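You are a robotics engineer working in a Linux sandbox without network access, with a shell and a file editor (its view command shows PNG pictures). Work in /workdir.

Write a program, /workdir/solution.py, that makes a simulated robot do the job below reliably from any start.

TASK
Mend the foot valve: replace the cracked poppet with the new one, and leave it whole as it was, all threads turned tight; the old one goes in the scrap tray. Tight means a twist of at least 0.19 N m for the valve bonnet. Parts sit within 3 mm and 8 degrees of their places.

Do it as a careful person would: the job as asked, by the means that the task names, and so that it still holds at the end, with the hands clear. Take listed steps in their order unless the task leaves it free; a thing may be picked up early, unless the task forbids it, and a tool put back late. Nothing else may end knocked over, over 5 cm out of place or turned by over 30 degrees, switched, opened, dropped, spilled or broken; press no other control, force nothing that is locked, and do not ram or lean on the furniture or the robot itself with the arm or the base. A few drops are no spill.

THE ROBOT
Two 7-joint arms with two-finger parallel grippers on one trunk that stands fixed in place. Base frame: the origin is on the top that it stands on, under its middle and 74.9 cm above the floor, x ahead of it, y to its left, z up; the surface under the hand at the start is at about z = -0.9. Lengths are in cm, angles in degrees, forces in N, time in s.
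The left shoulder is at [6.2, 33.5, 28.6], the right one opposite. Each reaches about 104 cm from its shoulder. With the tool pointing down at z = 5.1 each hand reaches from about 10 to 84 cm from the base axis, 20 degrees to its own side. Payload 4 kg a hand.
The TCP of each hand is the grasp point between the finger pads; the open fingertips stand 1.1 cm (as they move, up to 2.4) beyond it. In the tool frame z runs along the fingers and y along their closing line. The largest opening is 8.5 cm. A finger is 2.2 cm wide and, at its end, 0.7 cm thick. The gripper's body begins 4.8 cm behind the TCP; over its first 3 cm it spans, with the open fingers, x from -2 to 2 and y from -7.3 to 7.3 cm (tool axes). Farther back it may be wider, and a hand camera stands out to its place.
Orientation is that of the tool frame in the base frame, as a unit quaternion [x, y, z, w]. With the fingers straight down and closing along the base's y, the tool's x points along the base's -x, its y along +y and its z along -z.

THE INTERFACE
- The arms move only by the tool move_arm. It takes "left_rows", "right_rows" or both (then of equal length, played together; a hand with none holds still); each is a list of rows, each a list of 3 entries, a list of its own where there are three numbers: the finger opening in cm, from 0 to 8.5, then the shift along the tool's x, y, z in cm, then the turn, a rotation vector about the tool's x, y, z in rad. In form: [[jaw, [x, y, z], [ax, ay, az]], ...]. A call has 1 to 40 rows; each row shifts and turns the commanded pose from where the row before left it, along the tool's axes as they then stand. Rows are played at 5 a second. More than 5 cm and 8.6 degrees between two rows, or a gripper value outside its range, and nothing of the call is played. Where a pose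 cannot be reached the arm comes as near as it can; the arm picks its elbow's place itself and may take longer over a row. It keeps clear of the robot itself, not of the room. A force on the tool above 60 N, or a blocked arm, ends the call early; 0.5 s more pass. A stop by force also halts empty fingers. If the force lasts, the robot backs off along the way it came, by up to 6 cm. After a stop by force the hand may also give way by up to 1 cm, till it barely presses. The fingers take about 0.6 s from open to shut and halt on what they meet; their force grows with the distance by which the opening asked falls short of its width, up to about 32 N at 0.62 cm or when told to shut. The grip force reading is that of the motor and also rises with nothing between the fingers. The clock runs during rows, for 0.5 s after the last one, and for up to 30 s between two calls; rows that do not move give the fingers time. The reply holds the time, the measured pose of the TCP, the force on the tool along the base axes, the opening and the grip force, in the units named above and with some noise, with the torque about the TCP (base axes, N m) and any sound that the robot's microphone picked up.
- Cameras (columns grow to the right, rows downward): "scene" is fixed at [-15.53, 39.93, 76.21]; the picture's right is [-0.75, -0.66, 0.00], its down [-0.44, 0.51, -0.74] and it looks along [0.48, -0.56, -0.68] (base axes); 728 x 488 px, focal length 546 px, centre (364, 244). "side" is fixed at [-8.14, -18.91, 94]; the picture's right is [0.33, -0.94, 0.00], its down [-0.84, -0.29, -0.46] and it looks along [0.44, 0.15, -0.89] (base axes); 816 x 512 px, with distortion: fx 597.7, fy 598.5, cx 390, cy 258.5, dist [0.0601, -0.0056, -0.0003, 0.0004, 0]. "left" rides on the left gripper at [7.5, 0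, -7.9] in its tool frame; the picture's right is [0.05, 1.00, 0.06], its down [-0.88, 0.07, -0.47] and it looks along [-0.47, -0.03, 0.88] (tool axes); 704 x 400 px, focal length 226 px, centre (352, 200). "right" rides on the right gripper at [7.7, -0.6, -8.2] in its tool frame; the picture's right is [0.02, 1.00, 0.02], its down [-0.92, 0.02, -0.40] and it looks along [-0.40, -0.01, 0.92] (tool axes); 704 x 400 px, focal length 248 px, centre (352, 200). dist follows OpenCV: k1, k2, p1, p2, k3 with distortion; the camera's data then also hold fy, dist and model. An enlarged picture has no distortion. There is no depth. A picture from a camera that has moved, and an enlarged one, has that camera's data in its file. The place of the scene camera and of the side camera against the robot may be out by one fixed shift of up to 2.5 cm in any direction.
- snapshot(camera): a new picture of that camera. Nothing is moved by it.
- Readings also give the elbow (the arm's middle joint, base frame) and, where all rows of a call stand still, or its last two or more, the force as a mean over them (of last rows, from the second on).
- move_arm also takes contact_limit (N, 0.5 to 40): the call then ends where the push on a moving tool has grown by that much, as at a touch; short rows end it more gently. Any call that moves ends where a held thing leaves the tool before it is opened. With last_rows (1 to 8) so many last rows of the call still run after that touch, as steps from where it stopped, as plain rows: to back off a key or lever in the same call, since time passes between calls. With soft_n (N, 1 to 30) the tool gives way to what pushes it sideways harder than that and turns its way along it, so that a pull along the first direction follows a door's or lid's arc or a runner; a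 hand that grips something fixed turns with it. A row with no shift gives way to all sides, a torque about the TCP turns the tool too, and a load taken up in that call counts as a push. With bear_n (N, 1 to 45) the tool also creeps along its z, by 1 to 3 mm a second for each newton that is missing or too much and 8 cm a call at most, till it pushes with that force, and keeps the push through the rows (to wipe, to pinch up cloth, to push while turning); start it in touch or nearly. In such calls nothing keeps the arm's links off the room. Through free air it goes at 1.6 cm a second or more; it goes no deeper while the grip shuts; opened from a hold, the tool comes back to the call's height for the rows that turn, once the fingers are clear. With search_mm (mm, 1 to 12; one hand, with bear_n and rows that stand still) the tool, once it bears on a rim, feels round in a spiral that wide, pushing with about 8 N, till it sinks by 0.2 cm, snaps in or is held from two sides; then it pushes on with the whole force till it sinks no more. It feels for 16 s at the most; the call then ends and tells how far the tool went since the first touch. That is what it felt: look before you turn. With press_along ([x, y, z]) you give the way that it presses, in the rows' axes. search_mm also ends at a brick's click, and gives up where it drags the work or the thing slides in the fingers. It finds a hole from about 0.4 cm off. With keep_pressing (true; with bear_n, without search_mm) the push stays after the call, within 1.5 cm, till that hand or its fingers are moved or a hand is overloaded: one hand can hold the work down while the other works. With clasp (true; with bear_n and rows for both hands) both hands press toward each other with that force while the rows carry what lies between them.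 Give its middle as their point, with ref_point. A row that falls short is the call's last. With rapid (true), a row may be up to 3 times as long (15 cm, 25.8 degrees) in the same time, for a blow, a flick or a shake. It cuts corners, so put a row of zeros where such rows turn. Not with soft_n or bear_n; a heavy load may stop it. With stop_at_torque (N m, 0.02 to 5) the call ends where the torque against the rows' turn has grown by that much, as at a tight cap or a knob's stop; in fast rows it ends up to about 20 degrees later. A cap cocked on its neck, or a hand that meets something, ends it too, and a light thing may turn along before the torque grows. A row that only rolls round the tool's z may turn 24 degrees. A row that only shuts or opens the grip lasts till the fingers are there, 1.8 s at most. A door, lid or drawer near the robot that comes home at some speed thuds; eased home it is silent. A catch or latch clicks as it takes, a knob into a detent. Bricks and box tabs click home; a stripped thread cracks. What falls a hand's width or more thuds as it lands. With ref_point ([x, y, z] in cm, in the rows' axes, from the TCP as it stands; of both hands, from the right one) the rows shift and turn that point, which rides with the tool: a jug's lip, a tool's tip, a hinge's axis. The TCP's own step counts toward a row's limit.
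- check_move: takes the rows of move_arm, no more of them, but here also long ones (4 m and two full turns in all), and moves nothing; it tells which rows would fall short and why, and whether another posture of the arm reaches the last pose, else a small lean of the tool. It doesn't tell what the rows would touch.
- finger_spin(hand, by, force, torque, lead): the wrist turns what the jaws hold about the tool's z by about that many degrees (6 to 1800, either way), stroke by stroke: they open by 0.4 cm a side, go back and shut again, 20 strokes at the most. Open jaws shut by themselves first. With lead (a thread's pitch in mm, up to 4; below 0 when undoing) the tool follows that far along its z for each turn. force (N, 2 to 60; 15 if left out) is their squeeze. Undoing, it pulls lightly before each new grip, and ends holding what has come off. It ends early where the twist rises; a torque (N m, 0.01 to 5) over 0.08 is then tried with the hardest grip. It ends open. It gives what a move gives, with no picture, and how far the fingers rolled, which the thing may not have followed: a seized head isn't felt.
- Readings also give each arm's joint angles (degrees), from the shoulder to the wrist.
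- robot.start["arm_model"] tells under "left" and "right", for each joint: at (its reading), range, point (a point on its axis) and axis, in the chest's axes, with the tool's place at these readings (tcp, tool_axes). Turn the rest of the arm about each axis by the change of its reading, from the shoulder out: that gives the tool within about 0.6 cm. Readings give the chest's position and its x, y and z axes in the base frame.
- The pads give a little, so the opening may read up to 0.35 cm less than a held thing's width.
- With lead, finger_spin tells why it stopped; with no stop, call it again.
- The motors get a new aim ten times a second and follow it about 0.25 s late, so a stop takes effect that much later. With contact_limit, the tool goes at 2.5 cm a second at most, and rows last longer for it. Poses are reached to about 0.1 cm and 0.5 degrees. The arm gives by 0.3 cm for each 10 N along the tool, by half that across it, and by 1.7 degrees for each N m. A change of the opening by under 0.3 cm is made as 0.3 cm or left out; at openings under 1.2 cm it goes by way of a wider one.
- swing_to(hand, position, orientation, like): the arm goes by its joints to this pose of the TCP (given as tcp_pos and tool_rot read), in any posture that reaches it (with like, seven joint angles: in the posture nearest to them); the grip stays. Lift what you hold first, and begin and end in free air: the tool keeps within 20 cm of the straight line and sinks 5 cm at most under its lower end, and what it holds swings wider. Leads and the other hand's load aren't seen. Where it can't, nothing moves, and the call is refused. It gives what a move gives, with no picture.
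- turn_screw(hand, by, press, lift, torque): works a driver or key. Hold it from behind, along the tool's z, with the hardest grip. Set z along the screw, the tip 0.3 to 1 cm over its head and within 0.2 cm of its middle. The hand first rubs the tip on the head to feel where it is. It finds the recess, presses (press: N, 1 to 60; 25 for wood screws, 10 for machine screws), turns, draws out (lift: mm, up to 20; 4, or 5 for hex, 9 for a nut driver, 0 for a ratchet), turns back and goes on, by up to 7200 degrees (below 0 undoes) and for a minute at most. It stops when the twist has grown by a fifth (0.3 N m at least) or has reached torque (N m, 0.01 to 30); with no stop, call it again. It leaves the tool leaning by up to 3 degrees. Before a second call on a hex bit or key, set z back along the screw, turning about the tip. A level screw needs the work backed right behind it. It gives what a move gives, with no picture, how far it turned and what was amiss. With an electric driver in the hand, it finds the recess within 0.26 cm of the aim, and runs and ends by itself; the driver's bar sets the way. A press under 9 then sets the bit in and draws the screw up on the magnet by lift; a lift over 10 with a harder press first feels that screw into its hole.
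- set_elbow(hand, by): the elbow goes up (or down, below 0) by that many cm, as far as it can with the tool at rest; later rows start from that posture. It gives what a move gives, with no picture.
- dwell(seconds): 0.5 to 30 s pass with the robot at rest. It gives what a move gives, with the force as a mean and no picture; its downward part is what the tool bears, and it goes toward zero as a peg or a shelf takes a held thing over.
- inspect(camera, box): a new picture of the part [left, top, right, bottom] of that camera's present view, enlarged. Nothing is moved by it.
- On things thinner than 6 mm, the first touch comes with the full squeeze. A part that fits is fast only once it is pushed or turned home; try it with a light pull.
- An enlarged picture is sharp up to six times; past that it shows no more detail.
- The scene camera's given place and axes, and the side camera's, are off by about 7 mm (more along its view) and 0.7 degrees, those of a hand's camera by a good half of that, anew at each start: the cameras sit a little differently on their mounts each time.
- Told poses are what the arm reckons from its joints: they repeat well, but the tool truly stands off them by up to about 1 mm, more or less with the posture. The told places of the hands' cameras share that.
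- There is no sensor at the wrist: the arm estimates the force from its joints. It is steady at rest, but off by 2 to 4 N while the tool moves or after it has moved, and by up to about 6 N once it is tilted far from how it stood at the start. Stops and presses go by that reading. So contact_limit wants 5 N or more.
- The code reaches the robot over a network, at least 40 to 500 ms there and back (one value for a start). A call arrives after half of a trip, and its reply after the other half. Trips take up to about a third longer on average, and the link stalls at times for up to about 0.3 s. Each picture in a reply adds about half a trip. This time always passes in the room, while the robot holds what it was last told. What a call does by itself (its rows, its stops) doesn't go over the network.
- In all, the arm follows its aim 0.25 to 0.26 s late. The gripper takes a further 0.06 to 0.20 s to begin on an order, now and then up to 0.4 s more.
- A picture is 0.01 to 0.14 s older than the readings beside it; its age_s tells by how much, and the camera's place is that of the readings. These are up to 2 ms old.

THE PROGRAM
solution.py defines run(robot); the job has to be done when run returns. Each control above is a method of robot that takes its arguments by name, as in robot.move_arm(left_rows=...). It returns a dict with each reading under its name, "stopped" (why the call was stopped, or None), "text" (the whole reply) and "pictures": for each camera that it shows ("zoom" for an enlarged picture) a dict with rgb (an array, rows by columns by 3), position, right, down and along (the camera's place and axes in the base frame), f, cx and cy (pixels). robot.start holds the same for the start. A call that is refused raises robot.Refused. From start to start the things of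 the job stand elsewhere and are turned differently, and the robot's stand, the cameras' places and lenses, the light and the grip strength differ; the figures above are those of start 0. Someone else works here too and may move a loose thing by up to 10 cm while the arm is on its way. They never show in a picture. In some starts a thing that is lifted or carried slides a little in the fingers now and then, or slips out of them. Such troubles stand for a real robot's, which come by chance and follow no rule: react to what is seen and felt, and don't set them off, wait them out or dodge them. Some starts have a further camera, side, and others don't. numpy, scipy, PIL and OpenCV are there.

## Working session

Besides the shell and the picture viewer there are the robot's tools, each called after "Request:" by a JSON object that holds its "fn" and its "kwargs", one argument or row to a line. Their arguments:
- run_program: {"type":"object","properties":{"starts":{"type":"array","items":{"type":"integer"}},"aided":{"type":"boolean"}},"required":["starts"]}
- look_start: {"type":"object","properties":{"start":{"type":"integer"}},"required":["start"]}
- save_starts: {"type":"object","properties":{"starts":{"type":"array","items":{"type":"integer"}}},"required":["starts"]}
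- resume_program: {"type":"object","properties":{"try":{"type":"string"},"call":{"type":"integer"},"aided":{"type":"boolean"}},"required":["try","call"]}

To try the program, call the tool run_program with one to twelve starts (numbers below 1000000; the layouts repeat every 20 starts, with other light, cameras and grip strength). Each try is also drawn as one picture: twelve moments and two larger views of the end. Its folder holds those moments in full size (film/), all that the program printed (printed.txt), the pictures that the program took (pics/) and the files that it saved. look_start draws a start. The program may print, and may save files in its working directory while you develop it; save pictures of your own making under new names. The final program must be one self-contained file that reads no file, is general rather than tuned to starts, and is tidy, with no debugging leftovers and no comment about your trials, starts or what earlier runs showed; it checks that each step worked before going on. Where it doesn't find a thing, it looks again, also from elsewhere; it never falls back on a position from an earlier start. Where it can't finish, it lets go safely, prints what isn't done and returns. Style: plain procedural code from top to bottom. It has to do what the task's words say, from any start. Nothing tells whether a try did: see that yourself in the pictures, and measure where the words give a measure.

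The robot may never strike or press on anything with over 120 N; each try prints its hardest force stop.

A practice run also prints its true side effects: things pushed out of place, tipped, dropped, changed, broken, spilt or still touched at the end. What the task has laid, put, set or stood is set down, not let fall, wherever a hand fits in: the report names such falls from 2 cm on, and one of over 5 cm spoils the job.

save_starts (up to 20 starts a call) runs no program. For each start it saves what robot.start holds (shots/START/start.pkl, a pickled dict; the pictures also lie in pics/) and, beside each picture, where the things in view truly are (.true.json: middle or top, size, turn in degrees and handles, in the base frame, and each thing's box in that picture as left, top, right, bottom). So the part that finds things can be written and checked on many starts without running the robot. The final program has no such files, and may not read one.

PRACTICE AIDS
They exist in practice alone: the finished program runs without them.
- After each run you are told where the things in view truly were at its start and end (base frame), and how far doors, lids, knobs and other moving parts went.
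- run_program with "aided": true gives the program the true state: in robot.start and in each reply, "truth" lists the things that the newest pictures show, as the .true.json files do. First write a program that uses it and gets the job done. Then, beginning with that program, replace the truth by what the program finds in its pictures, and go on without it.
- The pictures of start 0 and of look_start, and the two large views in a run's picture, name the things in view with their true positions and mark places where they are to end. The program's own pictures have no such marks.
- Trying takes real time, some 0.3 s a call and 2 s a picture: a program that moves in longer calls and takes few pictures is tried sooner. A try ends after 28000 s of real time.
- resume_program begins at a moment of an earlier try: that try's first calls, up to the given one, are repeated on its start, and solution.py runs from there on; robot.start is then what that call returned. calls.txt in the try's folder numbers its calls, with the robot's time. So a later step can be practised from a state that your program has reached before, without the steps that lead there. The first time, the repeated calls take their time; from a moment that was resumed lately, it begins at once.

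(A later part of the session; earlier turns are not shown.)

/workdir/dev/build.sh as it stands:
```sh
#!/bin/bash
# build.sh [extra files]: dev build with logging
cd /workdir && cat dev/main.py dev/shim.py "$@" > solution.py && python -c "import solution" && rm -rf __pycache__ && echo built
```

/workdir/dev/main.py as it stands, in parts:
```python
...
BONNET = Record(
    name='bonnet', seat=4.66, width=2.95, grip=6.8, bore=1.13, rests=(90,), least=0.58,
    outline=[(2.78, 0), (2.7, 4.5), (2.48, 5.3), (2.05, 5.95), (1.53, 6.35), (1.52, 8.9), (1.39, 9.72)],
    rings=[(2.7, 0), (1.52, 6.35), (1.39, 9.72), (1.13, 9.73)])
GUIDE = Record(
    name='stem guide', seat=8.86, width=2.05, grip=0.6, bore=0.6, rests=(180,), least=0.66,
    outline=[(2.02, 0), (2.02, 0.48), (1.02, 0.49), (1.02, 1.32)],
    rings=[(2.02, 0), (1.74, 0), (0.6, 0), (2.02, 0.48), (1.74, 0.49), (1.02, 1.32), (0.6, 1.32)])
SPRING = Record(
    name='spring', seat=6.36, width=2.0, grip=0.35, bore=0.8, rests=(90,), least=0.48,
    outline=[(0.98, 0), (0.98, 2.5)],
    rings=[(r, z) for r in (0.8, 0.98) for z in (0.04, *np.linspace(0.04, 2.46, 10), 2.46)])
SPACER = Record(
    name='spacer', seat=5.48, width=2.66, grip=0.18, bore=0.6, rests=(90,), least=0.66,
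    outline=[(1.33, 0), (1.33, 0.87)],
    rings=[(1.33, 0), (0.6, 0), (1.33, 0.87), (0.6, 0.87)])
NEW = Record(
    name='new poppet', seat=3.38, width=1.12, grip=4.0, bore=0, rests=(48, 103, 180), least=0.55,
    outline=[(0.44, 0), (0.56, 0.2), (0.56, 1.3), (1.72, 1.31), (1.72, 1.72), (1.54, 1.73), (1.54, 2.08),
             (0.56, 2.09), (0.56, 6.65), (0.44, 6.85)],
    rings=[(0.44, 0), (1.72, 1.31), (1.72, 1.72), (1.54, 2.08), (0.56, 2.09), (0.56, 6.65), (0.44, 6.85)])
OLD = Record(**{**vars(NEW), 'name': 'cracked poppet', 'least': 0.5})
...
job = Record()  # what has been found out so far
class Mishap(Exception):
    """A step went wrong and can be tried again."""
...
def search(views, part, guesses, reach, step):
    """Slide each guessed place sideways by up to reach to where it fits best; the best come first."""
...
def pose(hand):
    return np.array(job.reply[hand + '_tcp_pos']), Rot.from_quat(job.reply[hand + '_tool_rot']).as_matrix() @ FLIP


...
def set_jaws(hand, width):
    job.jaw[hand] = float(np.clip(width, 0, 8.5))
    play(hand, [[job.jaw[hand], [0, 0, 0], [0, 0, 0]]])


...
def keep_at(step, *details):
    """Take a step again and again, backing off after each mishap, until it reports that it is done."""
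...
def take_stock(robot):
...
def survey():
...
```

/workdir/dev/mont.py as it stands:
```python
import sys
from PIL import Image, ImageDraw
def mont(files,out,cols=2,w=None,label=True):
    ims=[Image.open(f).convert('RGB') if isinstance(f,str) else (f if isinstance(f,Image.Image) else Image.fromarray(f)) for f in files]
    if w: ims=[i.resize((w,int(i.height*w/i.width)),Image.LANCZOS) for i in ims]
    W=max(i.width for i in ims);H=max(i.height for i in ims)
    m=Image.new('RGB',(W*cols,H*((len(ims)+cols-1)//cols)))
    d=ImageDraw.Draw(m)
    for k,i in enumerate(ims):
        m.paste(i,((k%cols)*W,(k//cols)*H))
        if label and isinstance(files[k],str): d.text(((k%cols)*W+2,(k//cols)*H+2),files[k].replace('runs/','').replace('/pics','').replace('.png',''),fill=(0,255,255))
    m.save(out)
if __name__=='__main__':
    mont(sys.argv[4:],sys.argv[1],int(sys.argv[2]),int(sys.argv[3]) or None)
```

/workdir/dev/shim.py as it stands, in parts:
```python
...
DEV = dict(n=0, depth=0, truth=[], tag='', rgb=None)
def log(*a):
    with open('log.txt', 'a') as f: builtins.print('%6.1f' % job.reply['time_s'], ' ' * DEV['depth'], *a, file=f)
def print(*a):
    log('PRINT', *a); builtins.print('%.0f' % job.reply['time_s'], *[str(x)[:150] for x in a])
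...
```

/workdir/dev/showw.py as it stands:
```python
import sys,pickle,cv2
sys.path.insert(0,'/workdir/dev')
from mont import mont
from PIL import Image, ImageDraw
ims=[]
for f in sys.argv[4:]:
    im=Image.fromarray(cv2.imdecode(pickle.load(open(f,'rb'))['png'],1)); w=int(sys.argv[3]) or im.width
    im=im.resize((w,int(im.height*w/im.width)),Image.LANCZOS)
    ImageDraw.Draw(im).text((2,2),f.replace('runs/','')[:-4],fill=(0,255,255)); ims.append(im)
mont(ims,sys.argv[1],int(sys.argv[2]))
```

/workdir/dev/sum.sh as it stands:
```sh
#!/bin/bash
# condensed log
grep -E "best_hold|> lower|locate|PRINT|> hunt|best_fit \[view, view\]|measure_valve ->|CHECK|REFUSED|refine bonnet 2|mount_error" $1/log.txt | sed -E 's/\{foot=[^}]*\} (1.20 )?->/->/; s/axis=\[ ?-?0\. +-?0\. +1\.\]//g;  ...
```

Request:
{"fn": "run_program", "kwargs": {
  "starts": [110,114,101,103,104,107,108,111,115,117,118,119],
  "aided": true
}}

```text
start 110: the program ran to its end; ended at 983 s after 421 calls; force stops 0; side effects: none; picture: runs/015_start110/film.png
truly, at the start (base frame, cm): 
truly, at the end (base frame, cm): 
979 The valve is mended.

start 114: the program ran to its end; ended at 819 s after 375 calls; force stops 0; side effects: none; picture: runs/015_start114/film.png
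truly, at the start (base frame, cm): new poppet middle [12.4, -26.7, 2.7], turned -165.0 degrees; stem guide middle [25.4, -3.8, 8.9], turned -94.0 degrees; valve bonnet middle [25.4, -3.8, 8.9], turned -94.0 degrees; scrap tray top [27.6, 20.4, -0.3], turned -100.0 degrees; leaflet middle [50.6, -2.2, 12.5], turned -89.0 degrees; scrap tray middle [27.6, 20.4, 0.8], turned -100.0 degrees; check valve carton middle [58.2, 37.3, 5.6], turned -57.0 degrees; poppet block middle [19.8, -18.5, 0.3], turned -75.0 degrees; float arm carton middle [52.0, -38.6, 5.6], turned -76.0 degrees
truly, at the end (base frame, cm): 
816 The valve is mended.

start 101: the program ran to its end; ended at 951 s after 409 calls; force stops 0; side effects: none; picture: runs/015_start101/film.png
truly, at the start (base frame, cm): new poppet middle [18.4, -15.2, 3.2], turned 137.0 degrees; stem guide middle [25.3, 2.3, 9.5], turned -86.0 degrees; valve bonnet middle [25.3, 2.3, 9.5], turned -86.0 degrees; scrap tray top [21.9, 19.3, 0.0], turned -100.0 degrees; leaflet middle [47.1, 6.3, 12.4], turned -89.0 degrees; poppet block middle [29.8, -12.5, 0.7], turned -99.0 degrees; float arm carton middle [62.8, -38.4, 10.1], turned -80.0 degrees; scrap tray middle [21.9, 19.3, 1.1], turned -100.0 degrees
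truly, at the end (base frame, cm): new poppet middle [25.3, 2.3, 6.7], turned 140.0 degrees; valve bonnet middle [25.3, 2.3, 9.5], turned -61.0 degrees; cracked poppet middle [22.0, 19.1, 3.6], turned -86.0 degrees; scrap tray top [21.9, 19.3, 0.0], turned -100.0 degrees; coupling carton middle [44.6, -60.0, 5.2], turned -118.0 degrees; leaflet middle [47.1, 6.3, 12.4], turned -89.0 degrees
946 The valve is mended.

start 103: the program ran to its end; ended at 782 s after 373 calls; force stops 0; side effects: none; picture: runs/015_start103/film.png
truly, at the start (base frame, cm): new poppet middle [20.2, -11.1, 3.4], turned 72.0 degrees; stem guide middle [29.0, -8.7, 9.6], turned -96.0 degrees; valve bonnet middle [29.0, -8.7, 9.7], turned -96.0 degrees; scrap tray top [22.1, 10.0, 0.3], turned -95.0 degrees; poppet block middle [34.3, -33.7, 1.0], turned -121.0 degrees; leaflet middle [56.7, -14.9, 12.3], turned -92.0 degrees; scrap tray middle [22.1, 10.0, 1.4], turned -95.0 degrees; float arm carton middle [55.2, -54.5, 6.1], turned -62.0 degrees
truly, at the end (base frame, cm): new poppet middle [29.0, -8.7, 6.9], turned 74.0 degrees; stem guide middle [29.1, -8.6, 9.6], turned -94.0 degrees; valve bonnet middle [29.0, -8.7, 9.7], turned -64.0 degrees; cracked poppet middle [22.3, 10.1, 3.8], turned -96.0 degrees; scrap tray top [22.1, 10.0, 0.3], turned -95.0 degrees; coupling carton middle [31.2, -71.8, 6.1], turned -92.0 degrees; poppet block middle [34.3, -33.7, 1.0], turned -121.0 degrees; float arm carton middle [55.2, -54.5, 6.1], turned -62.0 degrees; suction hose coil middle [43.3, 51.9, 3.3], turned -108.0 degrees
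779 The valve is mended.

start 104: the program ran to its end; ended at 965 s after 416 calls; force stops 0; side effects: none; picture: runs/015_start104/film.png
truly, at the start (base frame, cm): new poppet middle [33.1, -16.7, 2.5], turned 139.0 degrees; valve bonnet middle [23.9, -9.4, 8.5], turned -93.0 degrees; scrap tray top [23.8, 13.5, -0.5], turned -134.0 degrees; float arm carton middle [50.7, -54.8, 9.3], turned -100.0 degrees; leaflet middle [56.1, -14.4, 11.4], turned -102.0 degrees; poppet block middle [19.2, -30.3, 2.4], turned -121.0 degrees; check valve carton middle [57.4, 33.2, 7.5], turned -63.0 degrees; coupling carton middle [28.5, -70.6, 9.3], turned -128.0 degrees
truly, at the end (base frame, cm): new poppet middle [23.9, -9.5, 5.9], turned 140.0 degrees; valve bonnet middle [23.9, -9.4, 8.5], turned -64.0 degrees; cracked poppet middle [24.0, 14.0, 2.9], turned -93.0 degrees; scrap tray top [23.8, 13.5, -0.5], turned -134.0 degrees; float arm carton middle [50.7, -54.8, 9.3], turned -100.0 degrees; coupling carton middle [28.5, -70.6, 9.3], turned -128.0 degrees; check valve carton middle [57.4, 33.2, 7.5], turned -63.0 degrees; poppet block middle [19.2, -30.3, 2.4], turned -121.0 degrees; suction hose coil middle [36.6, 51.3, 2.8], turned -86.0 degrees
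960 The valve is mended.

start 107: the program ran to its end; ended at 867 s after 426 calls; force stops 0; side effects: none; picture: runs/015_start107/film.png
truly, at the start (base frame, cm): new poppet middle [12.8, -20.5, 2.8], turned 47.0 degrees; valve bonnet middle [20.9, 2.6, 9.0], turned -84.0 degrees; scrap tray top [29.4, 24.1, -0.3], turned -90.0 degrees; leaflet middle [53.9, 11.3, 12.5], turned -90.0 degrees; poppet block middle [25.6, -15.9, 0.4], turned -99.0 degrees; float arm carton middle [59.8, -37.8, 5.7], turned -136.0 degrees; scrap tray middle [29.4, 24.1, 0.9], turned -90.0 degrees
truly, at the end (base frame, cm): new poppet middle [20.9, 2.6, 6.3], turned 47.0 degrees; valve bonnet middle [20.9, 2.6, 9.0], turned -121.0 degrees; cracked poppet middle [29.0, 24.1, 3.2], turned -80.0 degrees; scrap tray top [29.4, 24.1, -0.3], turned -90.0 degrees; coupling carton middle [35.9, -56.8, 5.7], turned -48.0 degrees; check valve carton middle [50.8, 45.7, 5.7], turned -94.0 degrees; leaflet middle [53.9, 11.3, 12.5], turned -90.0 degrees; scrap tray middle [29.4, 24.1, 0.9], turned -90.0 degrees
865 The valve is mended.

start 108: the program ran to its end; ended at 888 s after 416 calls; force stops 0; side effects: none; picture: runs/015_start108/film.png
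truly, at the start (base frame, cm): new poppet middle [33.4, -9.6, 2.5], turned 78.0 degrees; stem guide middle [24.4, -10.7, 8.4], turned -90.0 degrees; valve bonnet middle [24.4, -10.7, 8.4], turned -90.0 degrees; cracked poppet middle [24.4, -10.7, 5.8], turned -90.0 degrees; scrap tray top [21.4, 12.3, -0.5], turned -52.0 degrees; leaflet middle [50.3, -14.5, 12.3], turned -85.0 degrees; check valve carton middle [53.2, 22.7, 5.6], turned -80.0 degrees; poppet block middle [33.0, -19.6, 2.4], turned -95.0 degrees; float arm carton middle [56.1, -53.5, 5.6], turned -115.0 degrees
truly, at the end (base frame, cm): new poppet middle [24.3, -10.7, 5.8], turned 78.0 degrees; stem guide middle [24.3, -10.7, 8.4], turned -90.0 degrees; valve bonnet middle [24.4, -10.7, 8.4], turned -61.0 degrees; cracked poppet middle [22.1, 11.0, 2.9], turned -90.0 degrees; scrap tray top [21.4, 12.3, -0.5], turned -52.0 degrees; check valve carton middle [53.2, 22.7, 5.6], turned -80.0 degrees; coupling carton middle [38.4, -70.1, 5.6], turned -118.0 degrees
385 Trying again: stopped in row 7 (right hand): the held thing left the tool; the commanded pose is now the measured one
884 The valve is mended.

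start 111: the program ran to its end; ended at 848 s after 403 calls; force stops 0; side effects: none; picture: runs/015_start111/film.png
truly, at the start (base frame, cm): 
truly, at the end (base frame, cm): 
845 The valve is mended.

start 115: the program ran to its end; ended at 782 s after 374 calls; force stops 0; side effects: none; picture: runs/015_start115/film.png
truly, at the start (base frame, cm): new poppet middle [17.9, -6.3, 3.5], turned -144.0 degrees; stem guide middle [18.2, -13.2, 8.9], turned -84.0 degrees; valve bonnet middle [18.2, -13.2, 9.0], turned -84.0 degrees; cracked poppet middle [18.2, -13.2, 6.2], turned -84.0 degrees; scrap tray top [20.3, 10.9, -0.4], turned -90.0 degrees; float arm carton middle [47.8, -52.7, 9.7], turned -30.0 degrees; leaflet middle [49.5, -10.0, 13.4], turned -91.0 degrees; coupling carton middle [30.1, -77.0, 8.1], turned 150.0 degrees; check valve carton middle [42.9, 27.5, 9.7], turned -83.0 degrees
truly, at the end (base frame, cm): new poppet middle [18.1, -13.1, 6.2], turned -143.0 degrees; stem guide middle [18.1, -13.1, 8.9], turned -54.0 degrees; valve bonnet middle [18.2, -13.2, 9.0], turned -79.0 degrees; cracked poppet middle [21.0, 9.9, 3.1], turned -84.0 degrees; scrap tray top [20.3, 10.9, -0.4], turned -90.0 degrees; check valve carton middle [42.9, 27.5, 9.7], turned -83.0 degrees; float arm carton middle [47.8, -52.7, 9.7], turned -30.0 degrees; coupling carton middle [30.1, -77.0, 8.1], turned 150.0 degrees; suction hose coil middle [28.0, 49.0, 3.1], turned 71.0 degrees; poppet block middle [22.9, -29.0, 0.3], turned -41.0 degrees
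778 The valve is mended.

start 117: the program ran to its end; ended at 862 s after 407 calls; force stops 0; side effects: none; picture: runs/015_start117/film.png
truly, at the start (base frame, cm): 
truly, at the end (base frame, cm): new poppet middle [23.4, 5.8, 5.9], turned -72.0 degrees; stem guide middle [23.4, 5.8, 8.5], turned -110.0 degrees; valve bonnet middle [23.4, 5.8, 8.5], turned -47.0 degrees; cracked poppet middle [21.2, 26.0, 2.9], turned -84.0 degrees; scrap tray top [21.4, 26.0, -0.5], turned -76.0 degrees; coupling carton middle [44.7, -58.3, 4.9], turned -89.0 degrees; leaflet middle [47.4, 14.0, 11.4], turned -83.0 degrees; check valve carton middle [49.1, 53.1, 8.2], turned 171.0 degrees
859 The valve is mended.

start 118: the program ran to its end; ended at 824 s after 400 calls; force stops 0; side effects: none; picture: runs/015_start118/film.png
truly, at the start (base frame, cm): new poppet middle [11.2, -17.3, 2.7], turned 72.0 degrees; valve bonnet middle [26.4, -6.8, 8.6], turned -85.0 degrees; scrap tray top [20.0, 16.2, -0.3], turned -107.0 degrees; float arm carton middle [60.7, -42.9, 5.6], turned -82.0 degrees; leaflet middle [57.4, -7.5, 13.4], turned -78.0 degrees; check valve carton middle [50.2, 31.7, 5.6], turned 100.0 degrees; coupling carton middle [44.3, -66.2, 8.7], turned 114.0 degrees; poppet block middle [37.4, -18.5, 0.4], turned -173.0 degrees
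truly, at the end (base frame, cm): new poppet middle [26.4, -6.8, 6.0], turned 76.0 degrees; valve bonnet middle [26.4, -6.8, 8.6], turned -50.0 degrees; cracked poppet middle [20.0, 15.9, 3.1], turned -85.0 degrees; scrap tray top [20.0, 16.2, -0.3], turned -107.0 degrees; coupling carton middle [44.3, -66.2, 8.7], turned 114.0 degrees; check valve carton middle [50.2, 31.7, 5.6], turned 100.0 degrees
820 The valve is mended.

start 119: the program ran to its end; ended at 771 s after 374 calls; force stops 0; side effects: none; picture: runs/015_start119/film.png
truly, at the start (base frame, cm): new poppet middle [22.5, -15.1, 2.7], turned -39.0 degrees; stem guide middle [27.2, -3.5, 9.0], turned -85.0 degrees; valve bonnet middle [27.2, -3.5, 9.0], turned -85.0 degrees; cracked poppet middle [27.2, -3.5, 6.2], turned -85.0 degrees; scrap tray top [19.1, 14.2, -0.5], turned -72.0 degrees; poppet block middle [46.0, -16.2, 0.2], turned -53.0 degrees; scrap tray middle [19.1, 14.2, 0.7], turned -72.0 degrees; float arm carton middle [58.4, -39.4, 5.1], turned -64.0 degrees; leaflet middle [62.7, -1.1, 13.3], turned -85.0 degrees; check valve carton middle [50.5, 42.0, 10.6], turned -133.0 degrees
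truly, at the end (base frame, cm): new poppet middle [27.1, -3.5, 6.2], turned -39.0 degrees; stem guide middle [27.1, -3.5, 9.0], turned -81.0 degrees; valve bonnet middle [27.2, -3.5, 9.0], turned -125.0 degrees; cracked poppet middle [19.0, 14.1, 3.1], turned -85.0 degrees; scrap tray top [19.1, 14.2, -0.5], turned -72.0 degrees; check valve carton middle [50.5, 42.0, 10.6], turned -133.0 degrees; coupling carton middle [37.8, -66.9, 5.1], turned -112.0 degrees
767 The valve is mended.
```

```bash
cd /workdir && dev/sum.sh runs/015_start110 200 | sed -n '26,70p'; ls runs/015_start110/*.pkl | tail -22 | xargs -n1 basename | tr '\n' ' '; python dev/showw.py /tmp/a.png 4 400 $(ls runs/015_start110/w*.pkl | tail -20)
```

```text
 477.9 = best_hold new poppet valve -> hold(left h-38 l5 s108 tcp[ 4.05 -8.48 2.44]) strain 1.6
 496.7 = locate left new poppet -> {foot=[ 7.8 -11.43 1.63] axis=[-0.77 0.6 -0.22] score=0.68} 
 521.2 put {cost=42.49 tcp=[31.5 -0.32 2.42] turn=h-90/l5 
 533.9 = locate left new poppet -> {foot=[31.49 -4.95 1.67] axis=[-0.01 0.97 -0.22] score=0.65} 
 533.9 = best_hold new poppet valve -> hold(left h-90 l-60 s43 tcp[31.44 1.86 1.87]) strain 3.0
 543.3 = locate left new poppet -> {foot=[31.38 -5.02 1.6 ] axis=[ 0.01 0.97 -0.22] score=0.70} 
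 568.9 put {cost=28.14 tcp=[32.55 5.8 6.2 ] turn=h-105/l43 
 580.3 = locate left new poppet -> {foot=[32.93 7.49 -0.47] score=0.71} 
 580.3 = best_hold new poppet valve -> hold(left h-120 l0 s0 tcp[32.93 7.49 6.08]) strain 0.6
 587.8 = locate left new poppet -> {foot=[32.88 7.48 -0.43] score=0.76} 
 607.5 put {cost=0.15 tcp=[21.45 3.48 9.59] turn=h-120/l0 
 618.0 = locate left new poppet -> {foot=[21.43 3.46 3.11] score=0.79} 
 618.0 = best_hold spacer valve -> hold(left h-120 l0 s0 tcp[ 31.42 -22.46 2.1 ]) strain 1.6
 627.7 = locate left spacer -> {foot=[ 31.42 -22.49 -0.45] score=0.86} 
 644.7 put {cost=1.99 tcp=[21.47 3.52 7.72] turn=h-120/l0 
 662.9 = locate left spacer -> {foot=[21.42 3.47 5.25] score=0.84} 
 662.9 = best_hold spring valve -> hold(left h-120 l0 s0 tcp[31.5 13.43 2.31]) strain 1.5
 672.5 = locate left spring -> {foot=[31.58 13.59 -0.49] score=0.63} 
 686.5 put {cost=3.20 tcp=[21.42 3.46 8.92] turn=h-135/l0 
 703.3 = locate left spring -> {foot=[21.46 3.5 6.17] score=0.67} 
 703.3 = best_hold stem guide valve -> hold(left h-135 l0 s0 tcp[ 23.92 -23.96 2.58]) strain 0.9
 712.9 = locate left stem guide -> {foot=[ 23.85 -23.95 -0.43] score=0.75} 
 730.0 put {cost=1.36 tcp=[21.41 3.45 11.83] turn=h-135/l0 
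 740.5 = locate left stem guide -> {foot=[21.43 3.52 8.74] score=0.75} 
 740.5 = best_hold bonnet valve -> hold(left h-75 l0 s0 tcp[ 27.09 -13.55 8.94]) strain 0.1
 747.8 = locate left bonnet -> {foot=[ 27.09 -13.54 -0.42] score=0.77} 
 765.7 put {cost=0.29 tcp=[21.43 3.43 13.75] turn=h-75/l0 
 785.6 = locate left bonnet -> {foot=[21.49 3.38 5.05] score=0.80} 
 785.6 = best_hold bonnet valve -> hold(left h-75 l0 s0 tcp[21.49 3.38 14.43]) strain 0.1
 789.1 = locate left bonnet -> {foot=[21.51 3.37 5.06] score=0.79} 
 971.4 refine bonnet 2 {foot=[21.5 3.43 4.25] score=0.79} moved [ 0.07 -0.03 -0.14]
 979.1 = locate left cracked poppet -> {foot=[27.35 25.78 0.01] score=0.70} 
 979.1 PRINT The valve is mended.
w034_pick_up.pkl w035_put_down.pkl w036_pick_up.pkl w037_put_down.pkl w038_pick_up.pkl w039_put_down.pkl w040_pick_up.pkl w041_put_down.pkl w042_pick_up.pkl w043_put_down.pkl w044_pick_up.pkl w045_put_down.pkl w046_pick_up.pkl w047_put_down.pkl w048_pick_up.pkl w049_put_down.pkl w050_tighten.pkl w051_close_views.pkl w052_close_views.pkl w053_check_scrap.pkl w054_check_scrap.pkl w055_check_scrap.pkl 
```

View /tmp/a.png

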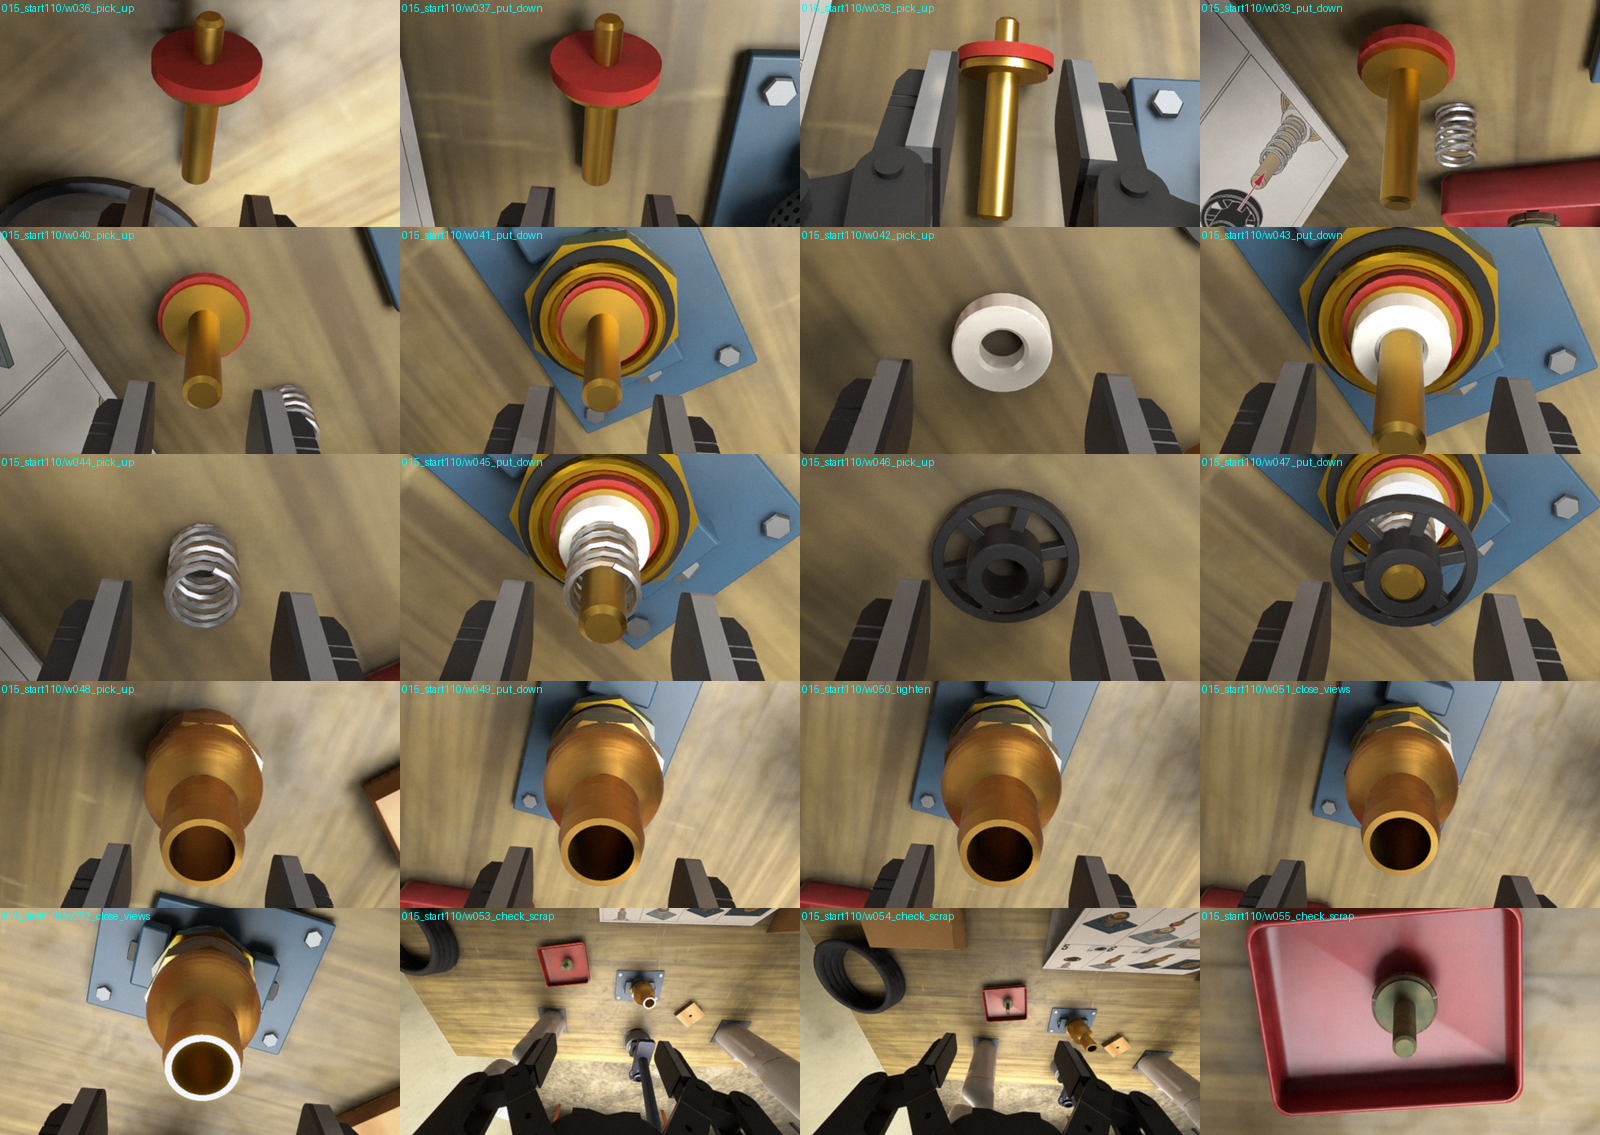

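```bash
cd /workdir && cat > dev/early.py <<'EOF'
import sys,re,glob,numpy as np
for d in sys.argv[1:]:
    L=open(d+'/log.txt').read().split('\n'); out=[]; part=None
    for i,l in enumerate(L):
        m=re.search(r'> pick_up (.*) (\w+)$',l)
        if m: part=m.group(1).split()[0][:3]+m.group(2)[0].upper()
        if '> lower' in l:
            z=float(re.search(r'cost=\S+ tcp=\[([^]]*)\]',l).group(1).split()[2]); j=i+1; zs=[]
            while j<len(L) and '= lower' not in L[j] and 'PRINT' not in L[j]:
                m=re.search(r'move \w \d+ 6 \[([^]]*)\]',L[j])
                if m: zs.append(float(m.group(1).split(',')[2])-z)
                j+=1
            if zs: out.append(f"{part}{zs[-1]:+.2f}"+(f"({len(zs)})" if len(zs)>2 else '')+('!!' if abs(zs[-1]-(0.7 if part=='bonV' else 0))>0.25 else ''))
    print(d[5:],*out, 'hunts',sum('> hunt' in l for l in L))
EOF
python dev/early.py runs/013_* runs/014_* runs/015_* | cut -c1-220
```

```text
013_start0 bonB-0.10 steB+0.03 sprB+0.00 spaB-0.07 craT-0.09 newV+0.06 spaV+0.06(3) sprV-0.01 steV+0.09 bonV+0.77(3) hunts 1
013_start10 bonB-0.01 steB-0.03 sprB-0.03 spaB-0.06 craT-0.01 hunts 1
013_start6 bonB-0.09 steB-0.04 sprB-0.09 craT-0.05 newV+0.06 spaV+0.02(3) sprV-0.13(3) steV+0.01 bonV+0.74(3) hunts 3
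013_start9 bonB+0.53!! steB-0.20 sprB-0.02 spaB-0.08 craT-0.07 newV-0.06 spaV+0.02(3) sprV-0.02(3) steV-0.03 bonV+1.05(3)!! hunts 2
014_start10 bonB-0.05 steB+0.07 sprB+0.01 spaB-0.04 craT+0.07 newV+0.04 newV+0.04 newV+0.07 newV+0.05 newV+0.04 newV+0.06 newV-0.01 newV-0.02 newV+0.03 newV+0.04 newV+0.03 newV+0.01 newV+0.06 newV+0.05 newV+0.03 newV+0.0
014_start12 bonB-0.02 steB+0.06 sprB-0.02 spaB-0.02 craT-0.04 newV+0.04 spaV-0.02(3) sprV-0.08 steV+0.00 bonV+0.81(3) hunts 2
014_start13 bonB+0.02 steB-0.03 sprB-0.06 spaB-0.10 craT+0.00 newV+0.14 spaV+0.07(3) sprV+0.02 steV+0.11 bonV+0.77(3) hunts 1
014_start14 hunts 1
014_start16 bonB+0.14 steB+0.03 sprB-0.04 spaB-0.04 craT-0.02 newV+0.07 spaV+0.01(3) sprV-0.06(3) steV+0.05 bonV+0.88(3) hunts 1
014_start2 bonB-0.04 steB-0.02 sprB-0.03 spaB-0.05 craT+0.04 newV+0.10 spaV+0.01(3) sprV+0.05(3) steV+0.05 bonV+0.96(3)!! hunts 3
014_start5 bonB+0.01 steB-0.01 sprB-0.05 spaB-0.03 craT-0.02 newV+0.06 spaV+0.00(3) sprV+0.01(3) steV+0.01 bonV+0.77(3) hunts 1
014_start9 bonB-0.13 steB+0.02 sprB-0.01 spaB-0.01 craT-0.05 newV-0.07 spaV-0.03(3) sprV-0.03(3) steV-0.04 bonV+0.63(3) hunts 1
015_start101 bonB-0.03 steB-0.03 sprB-0.03 spaB-0.03 craT-0.01 newV+0.04 spaV+0.05(3) sprV-0.03(3) steV-0.03 bonV+0.73(3) hunts 1
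015_start103 bonB-0.07 steB+0.03 sprB+0.01 spaB-0.03 craT-0.06 newV+0.02 spaV-0.06(3) sprV-0.05(3) steV-0.05 bonV+0.62(3) hunts 1
015_start104 bonB-0.01 steB+0.00 sprB-0.04 spaB-0.04 craT-0.05 newV+0.06 spaV-0.04(3) sprV+0.00 steV-0.05(7) bonV+0.85(3) hunts 1
015_start107 bonB-0.05 steB+0.03 sprB-0.02 spaB-0.03 craT+0.28!! newV+0.05 spaV+0.04(3) sprV+0.05 steV+0.00 bonV+0.74(3) hunts 1
015_start108 bonB+0.07 steB+0.06 spaB-0.09 craT-0.01 newV+0.06 spaV+0.06(3) sprV+0.00 steV+0.07 bonV+0.85(3) hunts 2
015_start110 bonB-0.15 steB-0.02 sprB-0.03 spaB-0.02 craT-0.01 newV-0.11 newV-0.08 newV+0.05 spaV+0.02(3) sprV-0.06(3) steV-0.15 bonV+0.68(3) hunts 1
015_start111 bonB-0.01 steB+0.01 sprB+0.00 spaB-0.07 craT-0.07 newV+0.09 spaV-0.03(3) sprV-0.02(3) steV-0.02 bonV+0.81(3) hunts 1
015_start114 bonB+0.01 steB+0.07 sprB-0.14 spaB-0.07 craT+0.02 newV+0.10 spaV+0.10(3) sprV+0.00(3) steV+0.03 bonV+0.76(3) hunts 1
015_start115 bonB-0.03 steB+0.00 sprB-0.06 spaB-0.04 craT+0.00 newV+0.17 spaV+0.07(3) sprV+0.02 steV+0.13 bonV+0.68(3) hunts 1
015_start117 bonB-0.11 steB-0.01 sprB+0.00 spaB-0.09 craT-0.07 newV-0.02 spaV-0.01(3) sprV-0.06 steV-0.07(3) bonV+0.89(3) hunts 1
015_start118 bonB-0.04 steB-0.04 sprB-0.02 spaB-0.10 craT-0.03 newV+0.01 spaV-0.01(7) sprV-0.03 steV-0.06 bonV+0.87(3) hunts 1
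015_start119 bonB-0.04 steB-0.01 sprB-0.05 spaB-0.02 craT-0.03 newV+0.03 spaV+0.02(3) sprV+0.06(3) steV+0.02 bonV+0.76(3) hunts 1
```

```bash
cd /workdir && cat > dev/seg.sh <<'EOF'
#!/bin/bash
# seg.sh run pattern nth nlines [before]
n=$(grep -n -- "$2" $1/log.txt | sed -n "${3:-1}p" | cut -d: -f1)
sed -n "$((n-${5:-0})),$((n+${4:-20}))p" $1/log.txt | sed -E 's/ (left|right) joints allow.*\]//; s/ Mz [-0-9.]+//; s/ j \[[^]]*\] ez [0-9]+//; s/cpu [0-9.]+//; s/stopped in row ([0-9]+) \([a-z]+ hand\):/@\1/; s/ +/ /g' | cut -c1-${6:-210}
EOF
chmod +x dev/seg.sh; dev/seg.sh runs/015_start104 "> lower" 9 20; echo; dev/seg.sh runs/015_start118 "> lower" 7 20; echo; dev/seg.sh runs/015_start107 "> lower" 5 10;  echo; dev/seg.sh runs/014_start2 "> lower" 10 12; echo; dev/seg.sh runs/013_start9 "> lower" 1 12
```

```text
 645.7 > lower hold(right h45 l0 s0 tcp[15. 1.45 2.09] foot[-0.05 -0. -2.98]) {cost=1.65 tcp=[24.05 -9.36 10.91] turn=h45/l-0 place={foot=[24.01 -9.39 7.93] axis=[0. 0. 1.]}}
 645.7 . move r 28 6 [24.12, -9.31, 12.14] h45/l0 F [-1.7, 2.1, 0.4] o 2.04 @15 TOUCH
 649.7 . move r 15 6 [24.09, -9.32, 12.1] h45/l0 F [-1.3, 1.9, 0.5] o 2.04 @3 TOUCH
 651.2 look w044_lower.pkl [24.01 -9.39 8.59]
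 651.2 . move r 1 [24.12, -9.3, 12.71] h45/l0 F [-1.8, 1.9, -1.6] o 2.04
 653.0 . move r 1 [24.2, -9.23, 12.68] h45/l0 F [-1.5, -0.7, -0.6] o 2.04
 654.1 . move r 19 6 [24.11, -9.24, 12.22] h45/l0 F [-2.5, 0.2, 1.0] o 2.04 @6 TOUCH
 656.3 . move r 16 6 [24.13, -9.21, 12.19] h45/l0 F [-1.7, -0.5, -1.5] o 2.04 @3 TOUCH
 657.9 look w045_lower.pkl [24.15 -9.25 8.59]
 657.9 . move r 1 [24.12, -9.24, 12.78] h45/l0 F [-1.1, 2.4, -1.2] o 2.04
 659.7 . move r 1 [23.93, -9.45, 12.8] h45/l-0 F [-0.9, 2.1, -1.5] o 2.04
 660.8 . move r 20 6 [23.95, -9.5, 12.09] h45/l-0 F [1.0, 2.3, -1.1] o 2.04 @8 TOUCH
 663.3 . move r 15 6 [23.96, -9.44, 10.86] h45/l0 F [0.9, 2.4, -1.5] o 2.04 @11 TOUCH
 666.4 . move r 7 6 [23.96, -9.43, 10.86] h45/l0 F [0.9, 2.3, -0.4] o 2.04 @3 TOUCH
 668.0 = lower -> True 
 668.0 . move r 1 [23.96, -9.43, 10.86] h45/l0 F [0.9, 2.2, -1.2] o 3.4
 669.5 . move r 3 [23.93, -9.5, 13.49] h45/l-0 F [-0.6, 1.1, -3.7] o 3.44
 671.0 look w046_put_down.pkl [23.93 -9.46 8.59]
 671.0 refine stem guide 1 {foot=[23.92 -9.48 7.88] axis=[0. 0. 1.] score=0.86} moved [-0.01 -0.01 -0.05]
 671.0 = locate right stem guide {foot=[23.93 -9.46 7.93] axis=[0. 0. 1.]} 1.20 -> {foot=[23.92 -9.48 7.88] axis=[0. 0. 1.] score=0.86} TRUTH [23.9, -9.5, 8.5] tilt 0 ERR [0.02 0.02 0.04]
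 671.0 > pick_up bonnet valve

 496.8 > lower hold(left h-90 l0 s0 tcp[36. -0.09 1.88] foot[-0.06 0. -2.55]) {cost=1.57 tcp=[26.33 -6.77 7.25] turn=h-90/l0 place={foot=[26.33 -6.71 4.7 ] axis=[ 0. -0. 1.]}}
 496.8 . move l 1 [26.42, -6.73, 13.84] h-90/l-0 F [0.5, 0.8, -1.0] o 2.52
 497.6 . move l 1 [26.37, -6.83, 13.85] h-90/l0 F [0.6, 0.9, -0.9] o 2.52
 498.5 . move l 40 6 [26.36, -6.81, 11.62] h-90/l-0 F [1.6, 2.3, 0.2] o 2.52 @18 TOUCH
 502.8 . move l 36 6 [26.37, -6.81, 11.61] h-90/l-0 F [0.9, 0.8, -0.3] o 2.52 @3 TOUCH
 504.1 . move l 1 [26.31, -6.75, 12.25] h-90/l-0 F [1.3, 1.1, -1.3] o 2.52
 505.0 . move l 1 [26.37, -6.97, 12.24] h-90/l-0 F [1.0, 1.6, -0.4] o 2.52
 505.8 . move l 40 6 [26.39, -6.99, 11.71] h-90/l-0 F [1.3, 1.1, 0.1] o 2.52 @6 TOUCH
 507.8 . move l 37 6 [26.38, -7.02, 11.7] h-90/l-0 F [1.1, 1.2, 0.9] o 2.52 @4 TOUCH
 509.1 . move l 1 [26.35, -6.96, 12.3] h-90/l-0 F [1.7, 0.6, 0.2] o 2.52
 510.0 . move l 1 [26.36, -6.63, 12.34] h-90/l-0 F [1.8, 0.2, -0.8] o 2.52
 510.8 . move l 1 [26.29, -6.59, 12.29] h-90/l-0 F [1.6, 0.4, -0.4] o 2.52
 511.7 . move l 40 6 [26.31, -6.66, 11.65] h-90/l-0 F [0.2, 0.7, 1.2] o 2.52 @9 TOUCH
 514.1 . move l 37 6 [26.31, -6.69, 7.24] h-90/l-0 F [1.6, -1.1, 1.2] o 2.52 @31 TOUCH
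 521.0 . move l 7 6 [26.31, -6.69, 7.24] h-90/l-0 F [1.4, -0.9, 0.6] o 2.52 @4 TOUCH
 522.4 = lower -> True 
 522.4 . move l 1 [26.29, -6.54, 7.23] h-90/l-0 F [0.3, 0.5, -0.4] o 4.0
 523.5 . move l 3 [26.3, -6.58, 10.26] h-90/l0 F [1.5, 1.3, -1.1] o 4.0
 524.7 look w036_put_down.pkl [26.31 -6.63 5.12]
 524.7 refine spacer 1 {foot=[26.33 -6.68 4.68] axis=[0. 0. 1.] score=0.87} moved [ 0.02 0.05 -0.01]
 524.7 = locate left spacer {foot=[26.31 -6.63 4.7 ] axis=[ 0. -0. 1.]} 1.20 -> {foot=[26.33 -6.68 4.68] axis=[0. 0. 1.] score=0.87} TRUTH [26.4, -6.7, 5.1] tilt 0 ERR [-0.07 0.02 0. ]

 453.5 > lower hold(right h90 l0 s0 tcp[20.87 2.5 9.27] foot[-0.06 -0. -6.49]) {cost=0.36 tcp=[29. 24.06 6.21] turn=h90/l-0 place={foot=[29. 24. -0.29] axis=[0. 0. 1.]}}
 453.5 . move r 1 [28.93, 24.08, 9.74] h90/l0 F [-0.1, -1.4, 0.2] o 1.15
 454.4 . move r 1 [29.03, 23.99, 9.82] h90/l0 F [0.3, -1.0, -0.2] o 1.15
 455.2 . move r 1 [29.08, 24.08, 9.66] h90/l-0 F [0.7, -1.3, -0.1] o 1.15
 456.1 . move r 30 6 [29.02, 24.07, 6.49] h90/l-0 F [0.2, -0.6, 1.8] o 1.15 @25 TOUCH
 461.9 . move r 9 6 [29.09, 24.14, 6.49] h90/l0 F [0.0, -1.1, 1.8] o 1.15 @5 TOUCH
 463.6 = lower -> True 
 463.6 . move r 1 [29.02, 24.09, 6.5] h90/l0 F [0.0, -1.5, 1.5] o 2.55
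 464.8 . move r 4 [29.02, 24.09, 10.1] h90/l-0 F [0.9, -0.2, 0.1] o 2.55
 466.3 look w060_put_down.pkl [29.09 24.08 3.21]
 466.3 refine cracked poppet 1 {foot=[29.04 24. -0.26] axis=[0. 0. 1.] score=0.71} moved [-0.05 0.02 0.03]

 768.8 > lower hold(left h-30 l0 s0 tcp[31.58 -7.46 9.05] foot[ 0.08 -0. -9.2 ]) {cost=0.27 tcp=[22.8 6.64 13.67] turn=h-30/l0 place={foot=[22.87 6.6 4.46] axis=[ 0. -0. 1.]}}
 768.8 . move l 40 6 [22.79, 6.65, 15.37] h-30/l0 F [-0.6, 0.8, -5.2] o 2.88
 777.5 . move l 18 6 [22.9, 6.62, 14.63] h-30/l0 F [1.4, 0.9, -5.0] o 2.85 @7 TOUCH
 779.6 . move l 14 6 [22.9, 6.62, 14.63] h-30/l0 F [-1.2, 0.7, -4.8] o 2.85 @4 TOUCH
 781.0 = lower -> True 
 781.0 . move l 1 [22.77, 6.62, 14.65] h-30/l0 F [-1.5, 0.5, -1.5] o 4.45
 782.1 . move l 4 [22.75, 6.64, 18.38] h-30/l0 F [-0.5, -0.8, -0.5] o 4.45
 783.6 look w051_put_down.pkl [22.97 6.58 10.05]
 783.6 refine bonnet 1 {foot=[22.88 6.63 5.21] axis=[0. 0. 1.] score=0.77} moved [ 0.11 -0.05 0.1 ]
 783.6 = locate left bonnet {foot=[22.97 6.58 5.11] axis=[ 0. -0. 1.]} 1.20 -> {foot=[22.88 6.63 5.21] axis=[0. 0. 1.] score=0.77} TRUTH [22.9, 6.6, 10.2] tilt 0 ERR [-0.02 0.03 -0.05]
 783.6 > tighten
 783.6 = best_hold bonnet valve -> hold(left h-45 l0 s0 tcp[22.88 6.63 14.46] foot[ 0. 0. -9.24]) strain 0.1
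 783.6 . move l 4 [22.84, 6.62, 18.45] h-46/l-0 F [-0.4, 0.2, -0.1] o 4.45

 396.7 > lower hold(left h-15 l0 s0 tcp[ 15.31 -26.31 13.53] foot[ 0. 0. -9.27]) {cost=3.25 tcp=[28.5 12. 8.77] turn=h-15/l0 place={foot=[28.5 12. -0.51] axis=[ 0. -0. 1.]}}
 396.7 . move l 30 6 [28.57, 11.91, 9.3] h-15/l-0 F [0.1, 2.3, -1.9] o 2.84 @23 TOUCH
 401.9 . move l 11 6 [28.56, 11.92, 9.3] h-15/l-0 F [0.0, 1.8, -2.6] o 2.84 @3 TOUCH
 403.4 look w031_lower.pkl [28.5 12. 4.45]
 403.4 = lower -> True 
 403.4 . move l 1 [28.57, 11.91, 9.31] h-15/l-0 F [-0.1, 1.3, 0.7] o 4.44
 404.9 . move l 4 [28.6, 11.98, 12.78] h-15/l-0 F [0.0, 1.5, 0.3] o 4.44
 406.4 look w032_put_down.pkl [28.56 11.92 4.45]
 406.4 refine bonnet 1 {foot=[28.57 11.95 -0.52] axis=[0. 0. 1.] score=0.89} moved [ 0.01 0.03 -0.01]
 406.4 = locate left bonnet {foot=[28.56 11.92 -0.51] axis=[ 0. -0. 1.]} 1.20 -> {foot=[28.57 11.95 -0.52] axis=[0. 0. 1.] score=0.89} TRUTH [28.5, 12.0, 4.4] tilt 0 ERR [ 0.07 -0.05 0.04]
 406.4 > pick_up stem guide bench
 406.4 = best_hold stem guide bench -> hold(left h15 l0 s0 tcp[ 15.29 -26.32 11.54] foot[ 0. 0. -3.]) strain 2.4
 406.4 . move l 14 [15.23, -26.41, 14.2] h15/l0 F [0.4, 1.4, 0.6] o 3.51
```

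```bash
cd /workdir && cat > dev/faults.py <<'EOF'

# ======== DEV: drop parts on purpose ========
FAULT = dict(done={}, left=None, hold=None)
_play = play
def play(hand, rows, **limits):
    hold = job.hold
    if hold and hold.hand == hand and DEV['tag'] != 'lower':
        if FAULT['hold'] is not hold:
            key = (hold.part.name, FAULT['goal'])
            FAULT.update(hold=hold, left=None if key in FAULT['done'] or FAULT['rng'].random() > FAULT_RATE.get(hold.part.name, 0.7) else int(FAULT['rng'].integers(6, 32)))
            FAULT['done'][key] = True
        k = FAULT['left']
        if k is not None:
            if k < len(rows):
                FAULT['left'] = None
                rows = rows[:k] + [[float(hold.width + 1.0), r[1], r[2]] for r in rows[k:k + 3]]
                _play(hand, rows, **limits)
                job.hold = None; set_jaws(hand, hold.width + 1); set_jaws(hand, 0); job.hold = hold
                raise Mishap(f'DROP {hold.part.name} at {pose(hand)[0].round()}')
            FAULT['left'] -= len(rows)
    return _play(hand, rows, **limits)
FAULT_RATE = {}
def scenario(robot):
    FAULT['rng'] = np.random.default_rng(int(robot.start['pictures']['left']['f'] * 1000))
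    take_stock(robot); keep_at(ready_arms); survey()
    try:
        for part, FAULT['goal'] in [(p, 'bench') for p in (BONNET, GUIDE, SPRING, SPACER)] + [(OLD, 'tray')] + [(p, 'valve') for p in (NEW, SPACER, SPRING, GUIDE, BONNET)]:
            keep_at(bring, part, FAULT['goal'])
        keep_at(check_scrap)
        print('OK')
    except Stuck as e:
        print('STUCK', part.name, FAULT['goal'], e)
EOF
dev/build.sh dev/faults.py
```

```text
built
```

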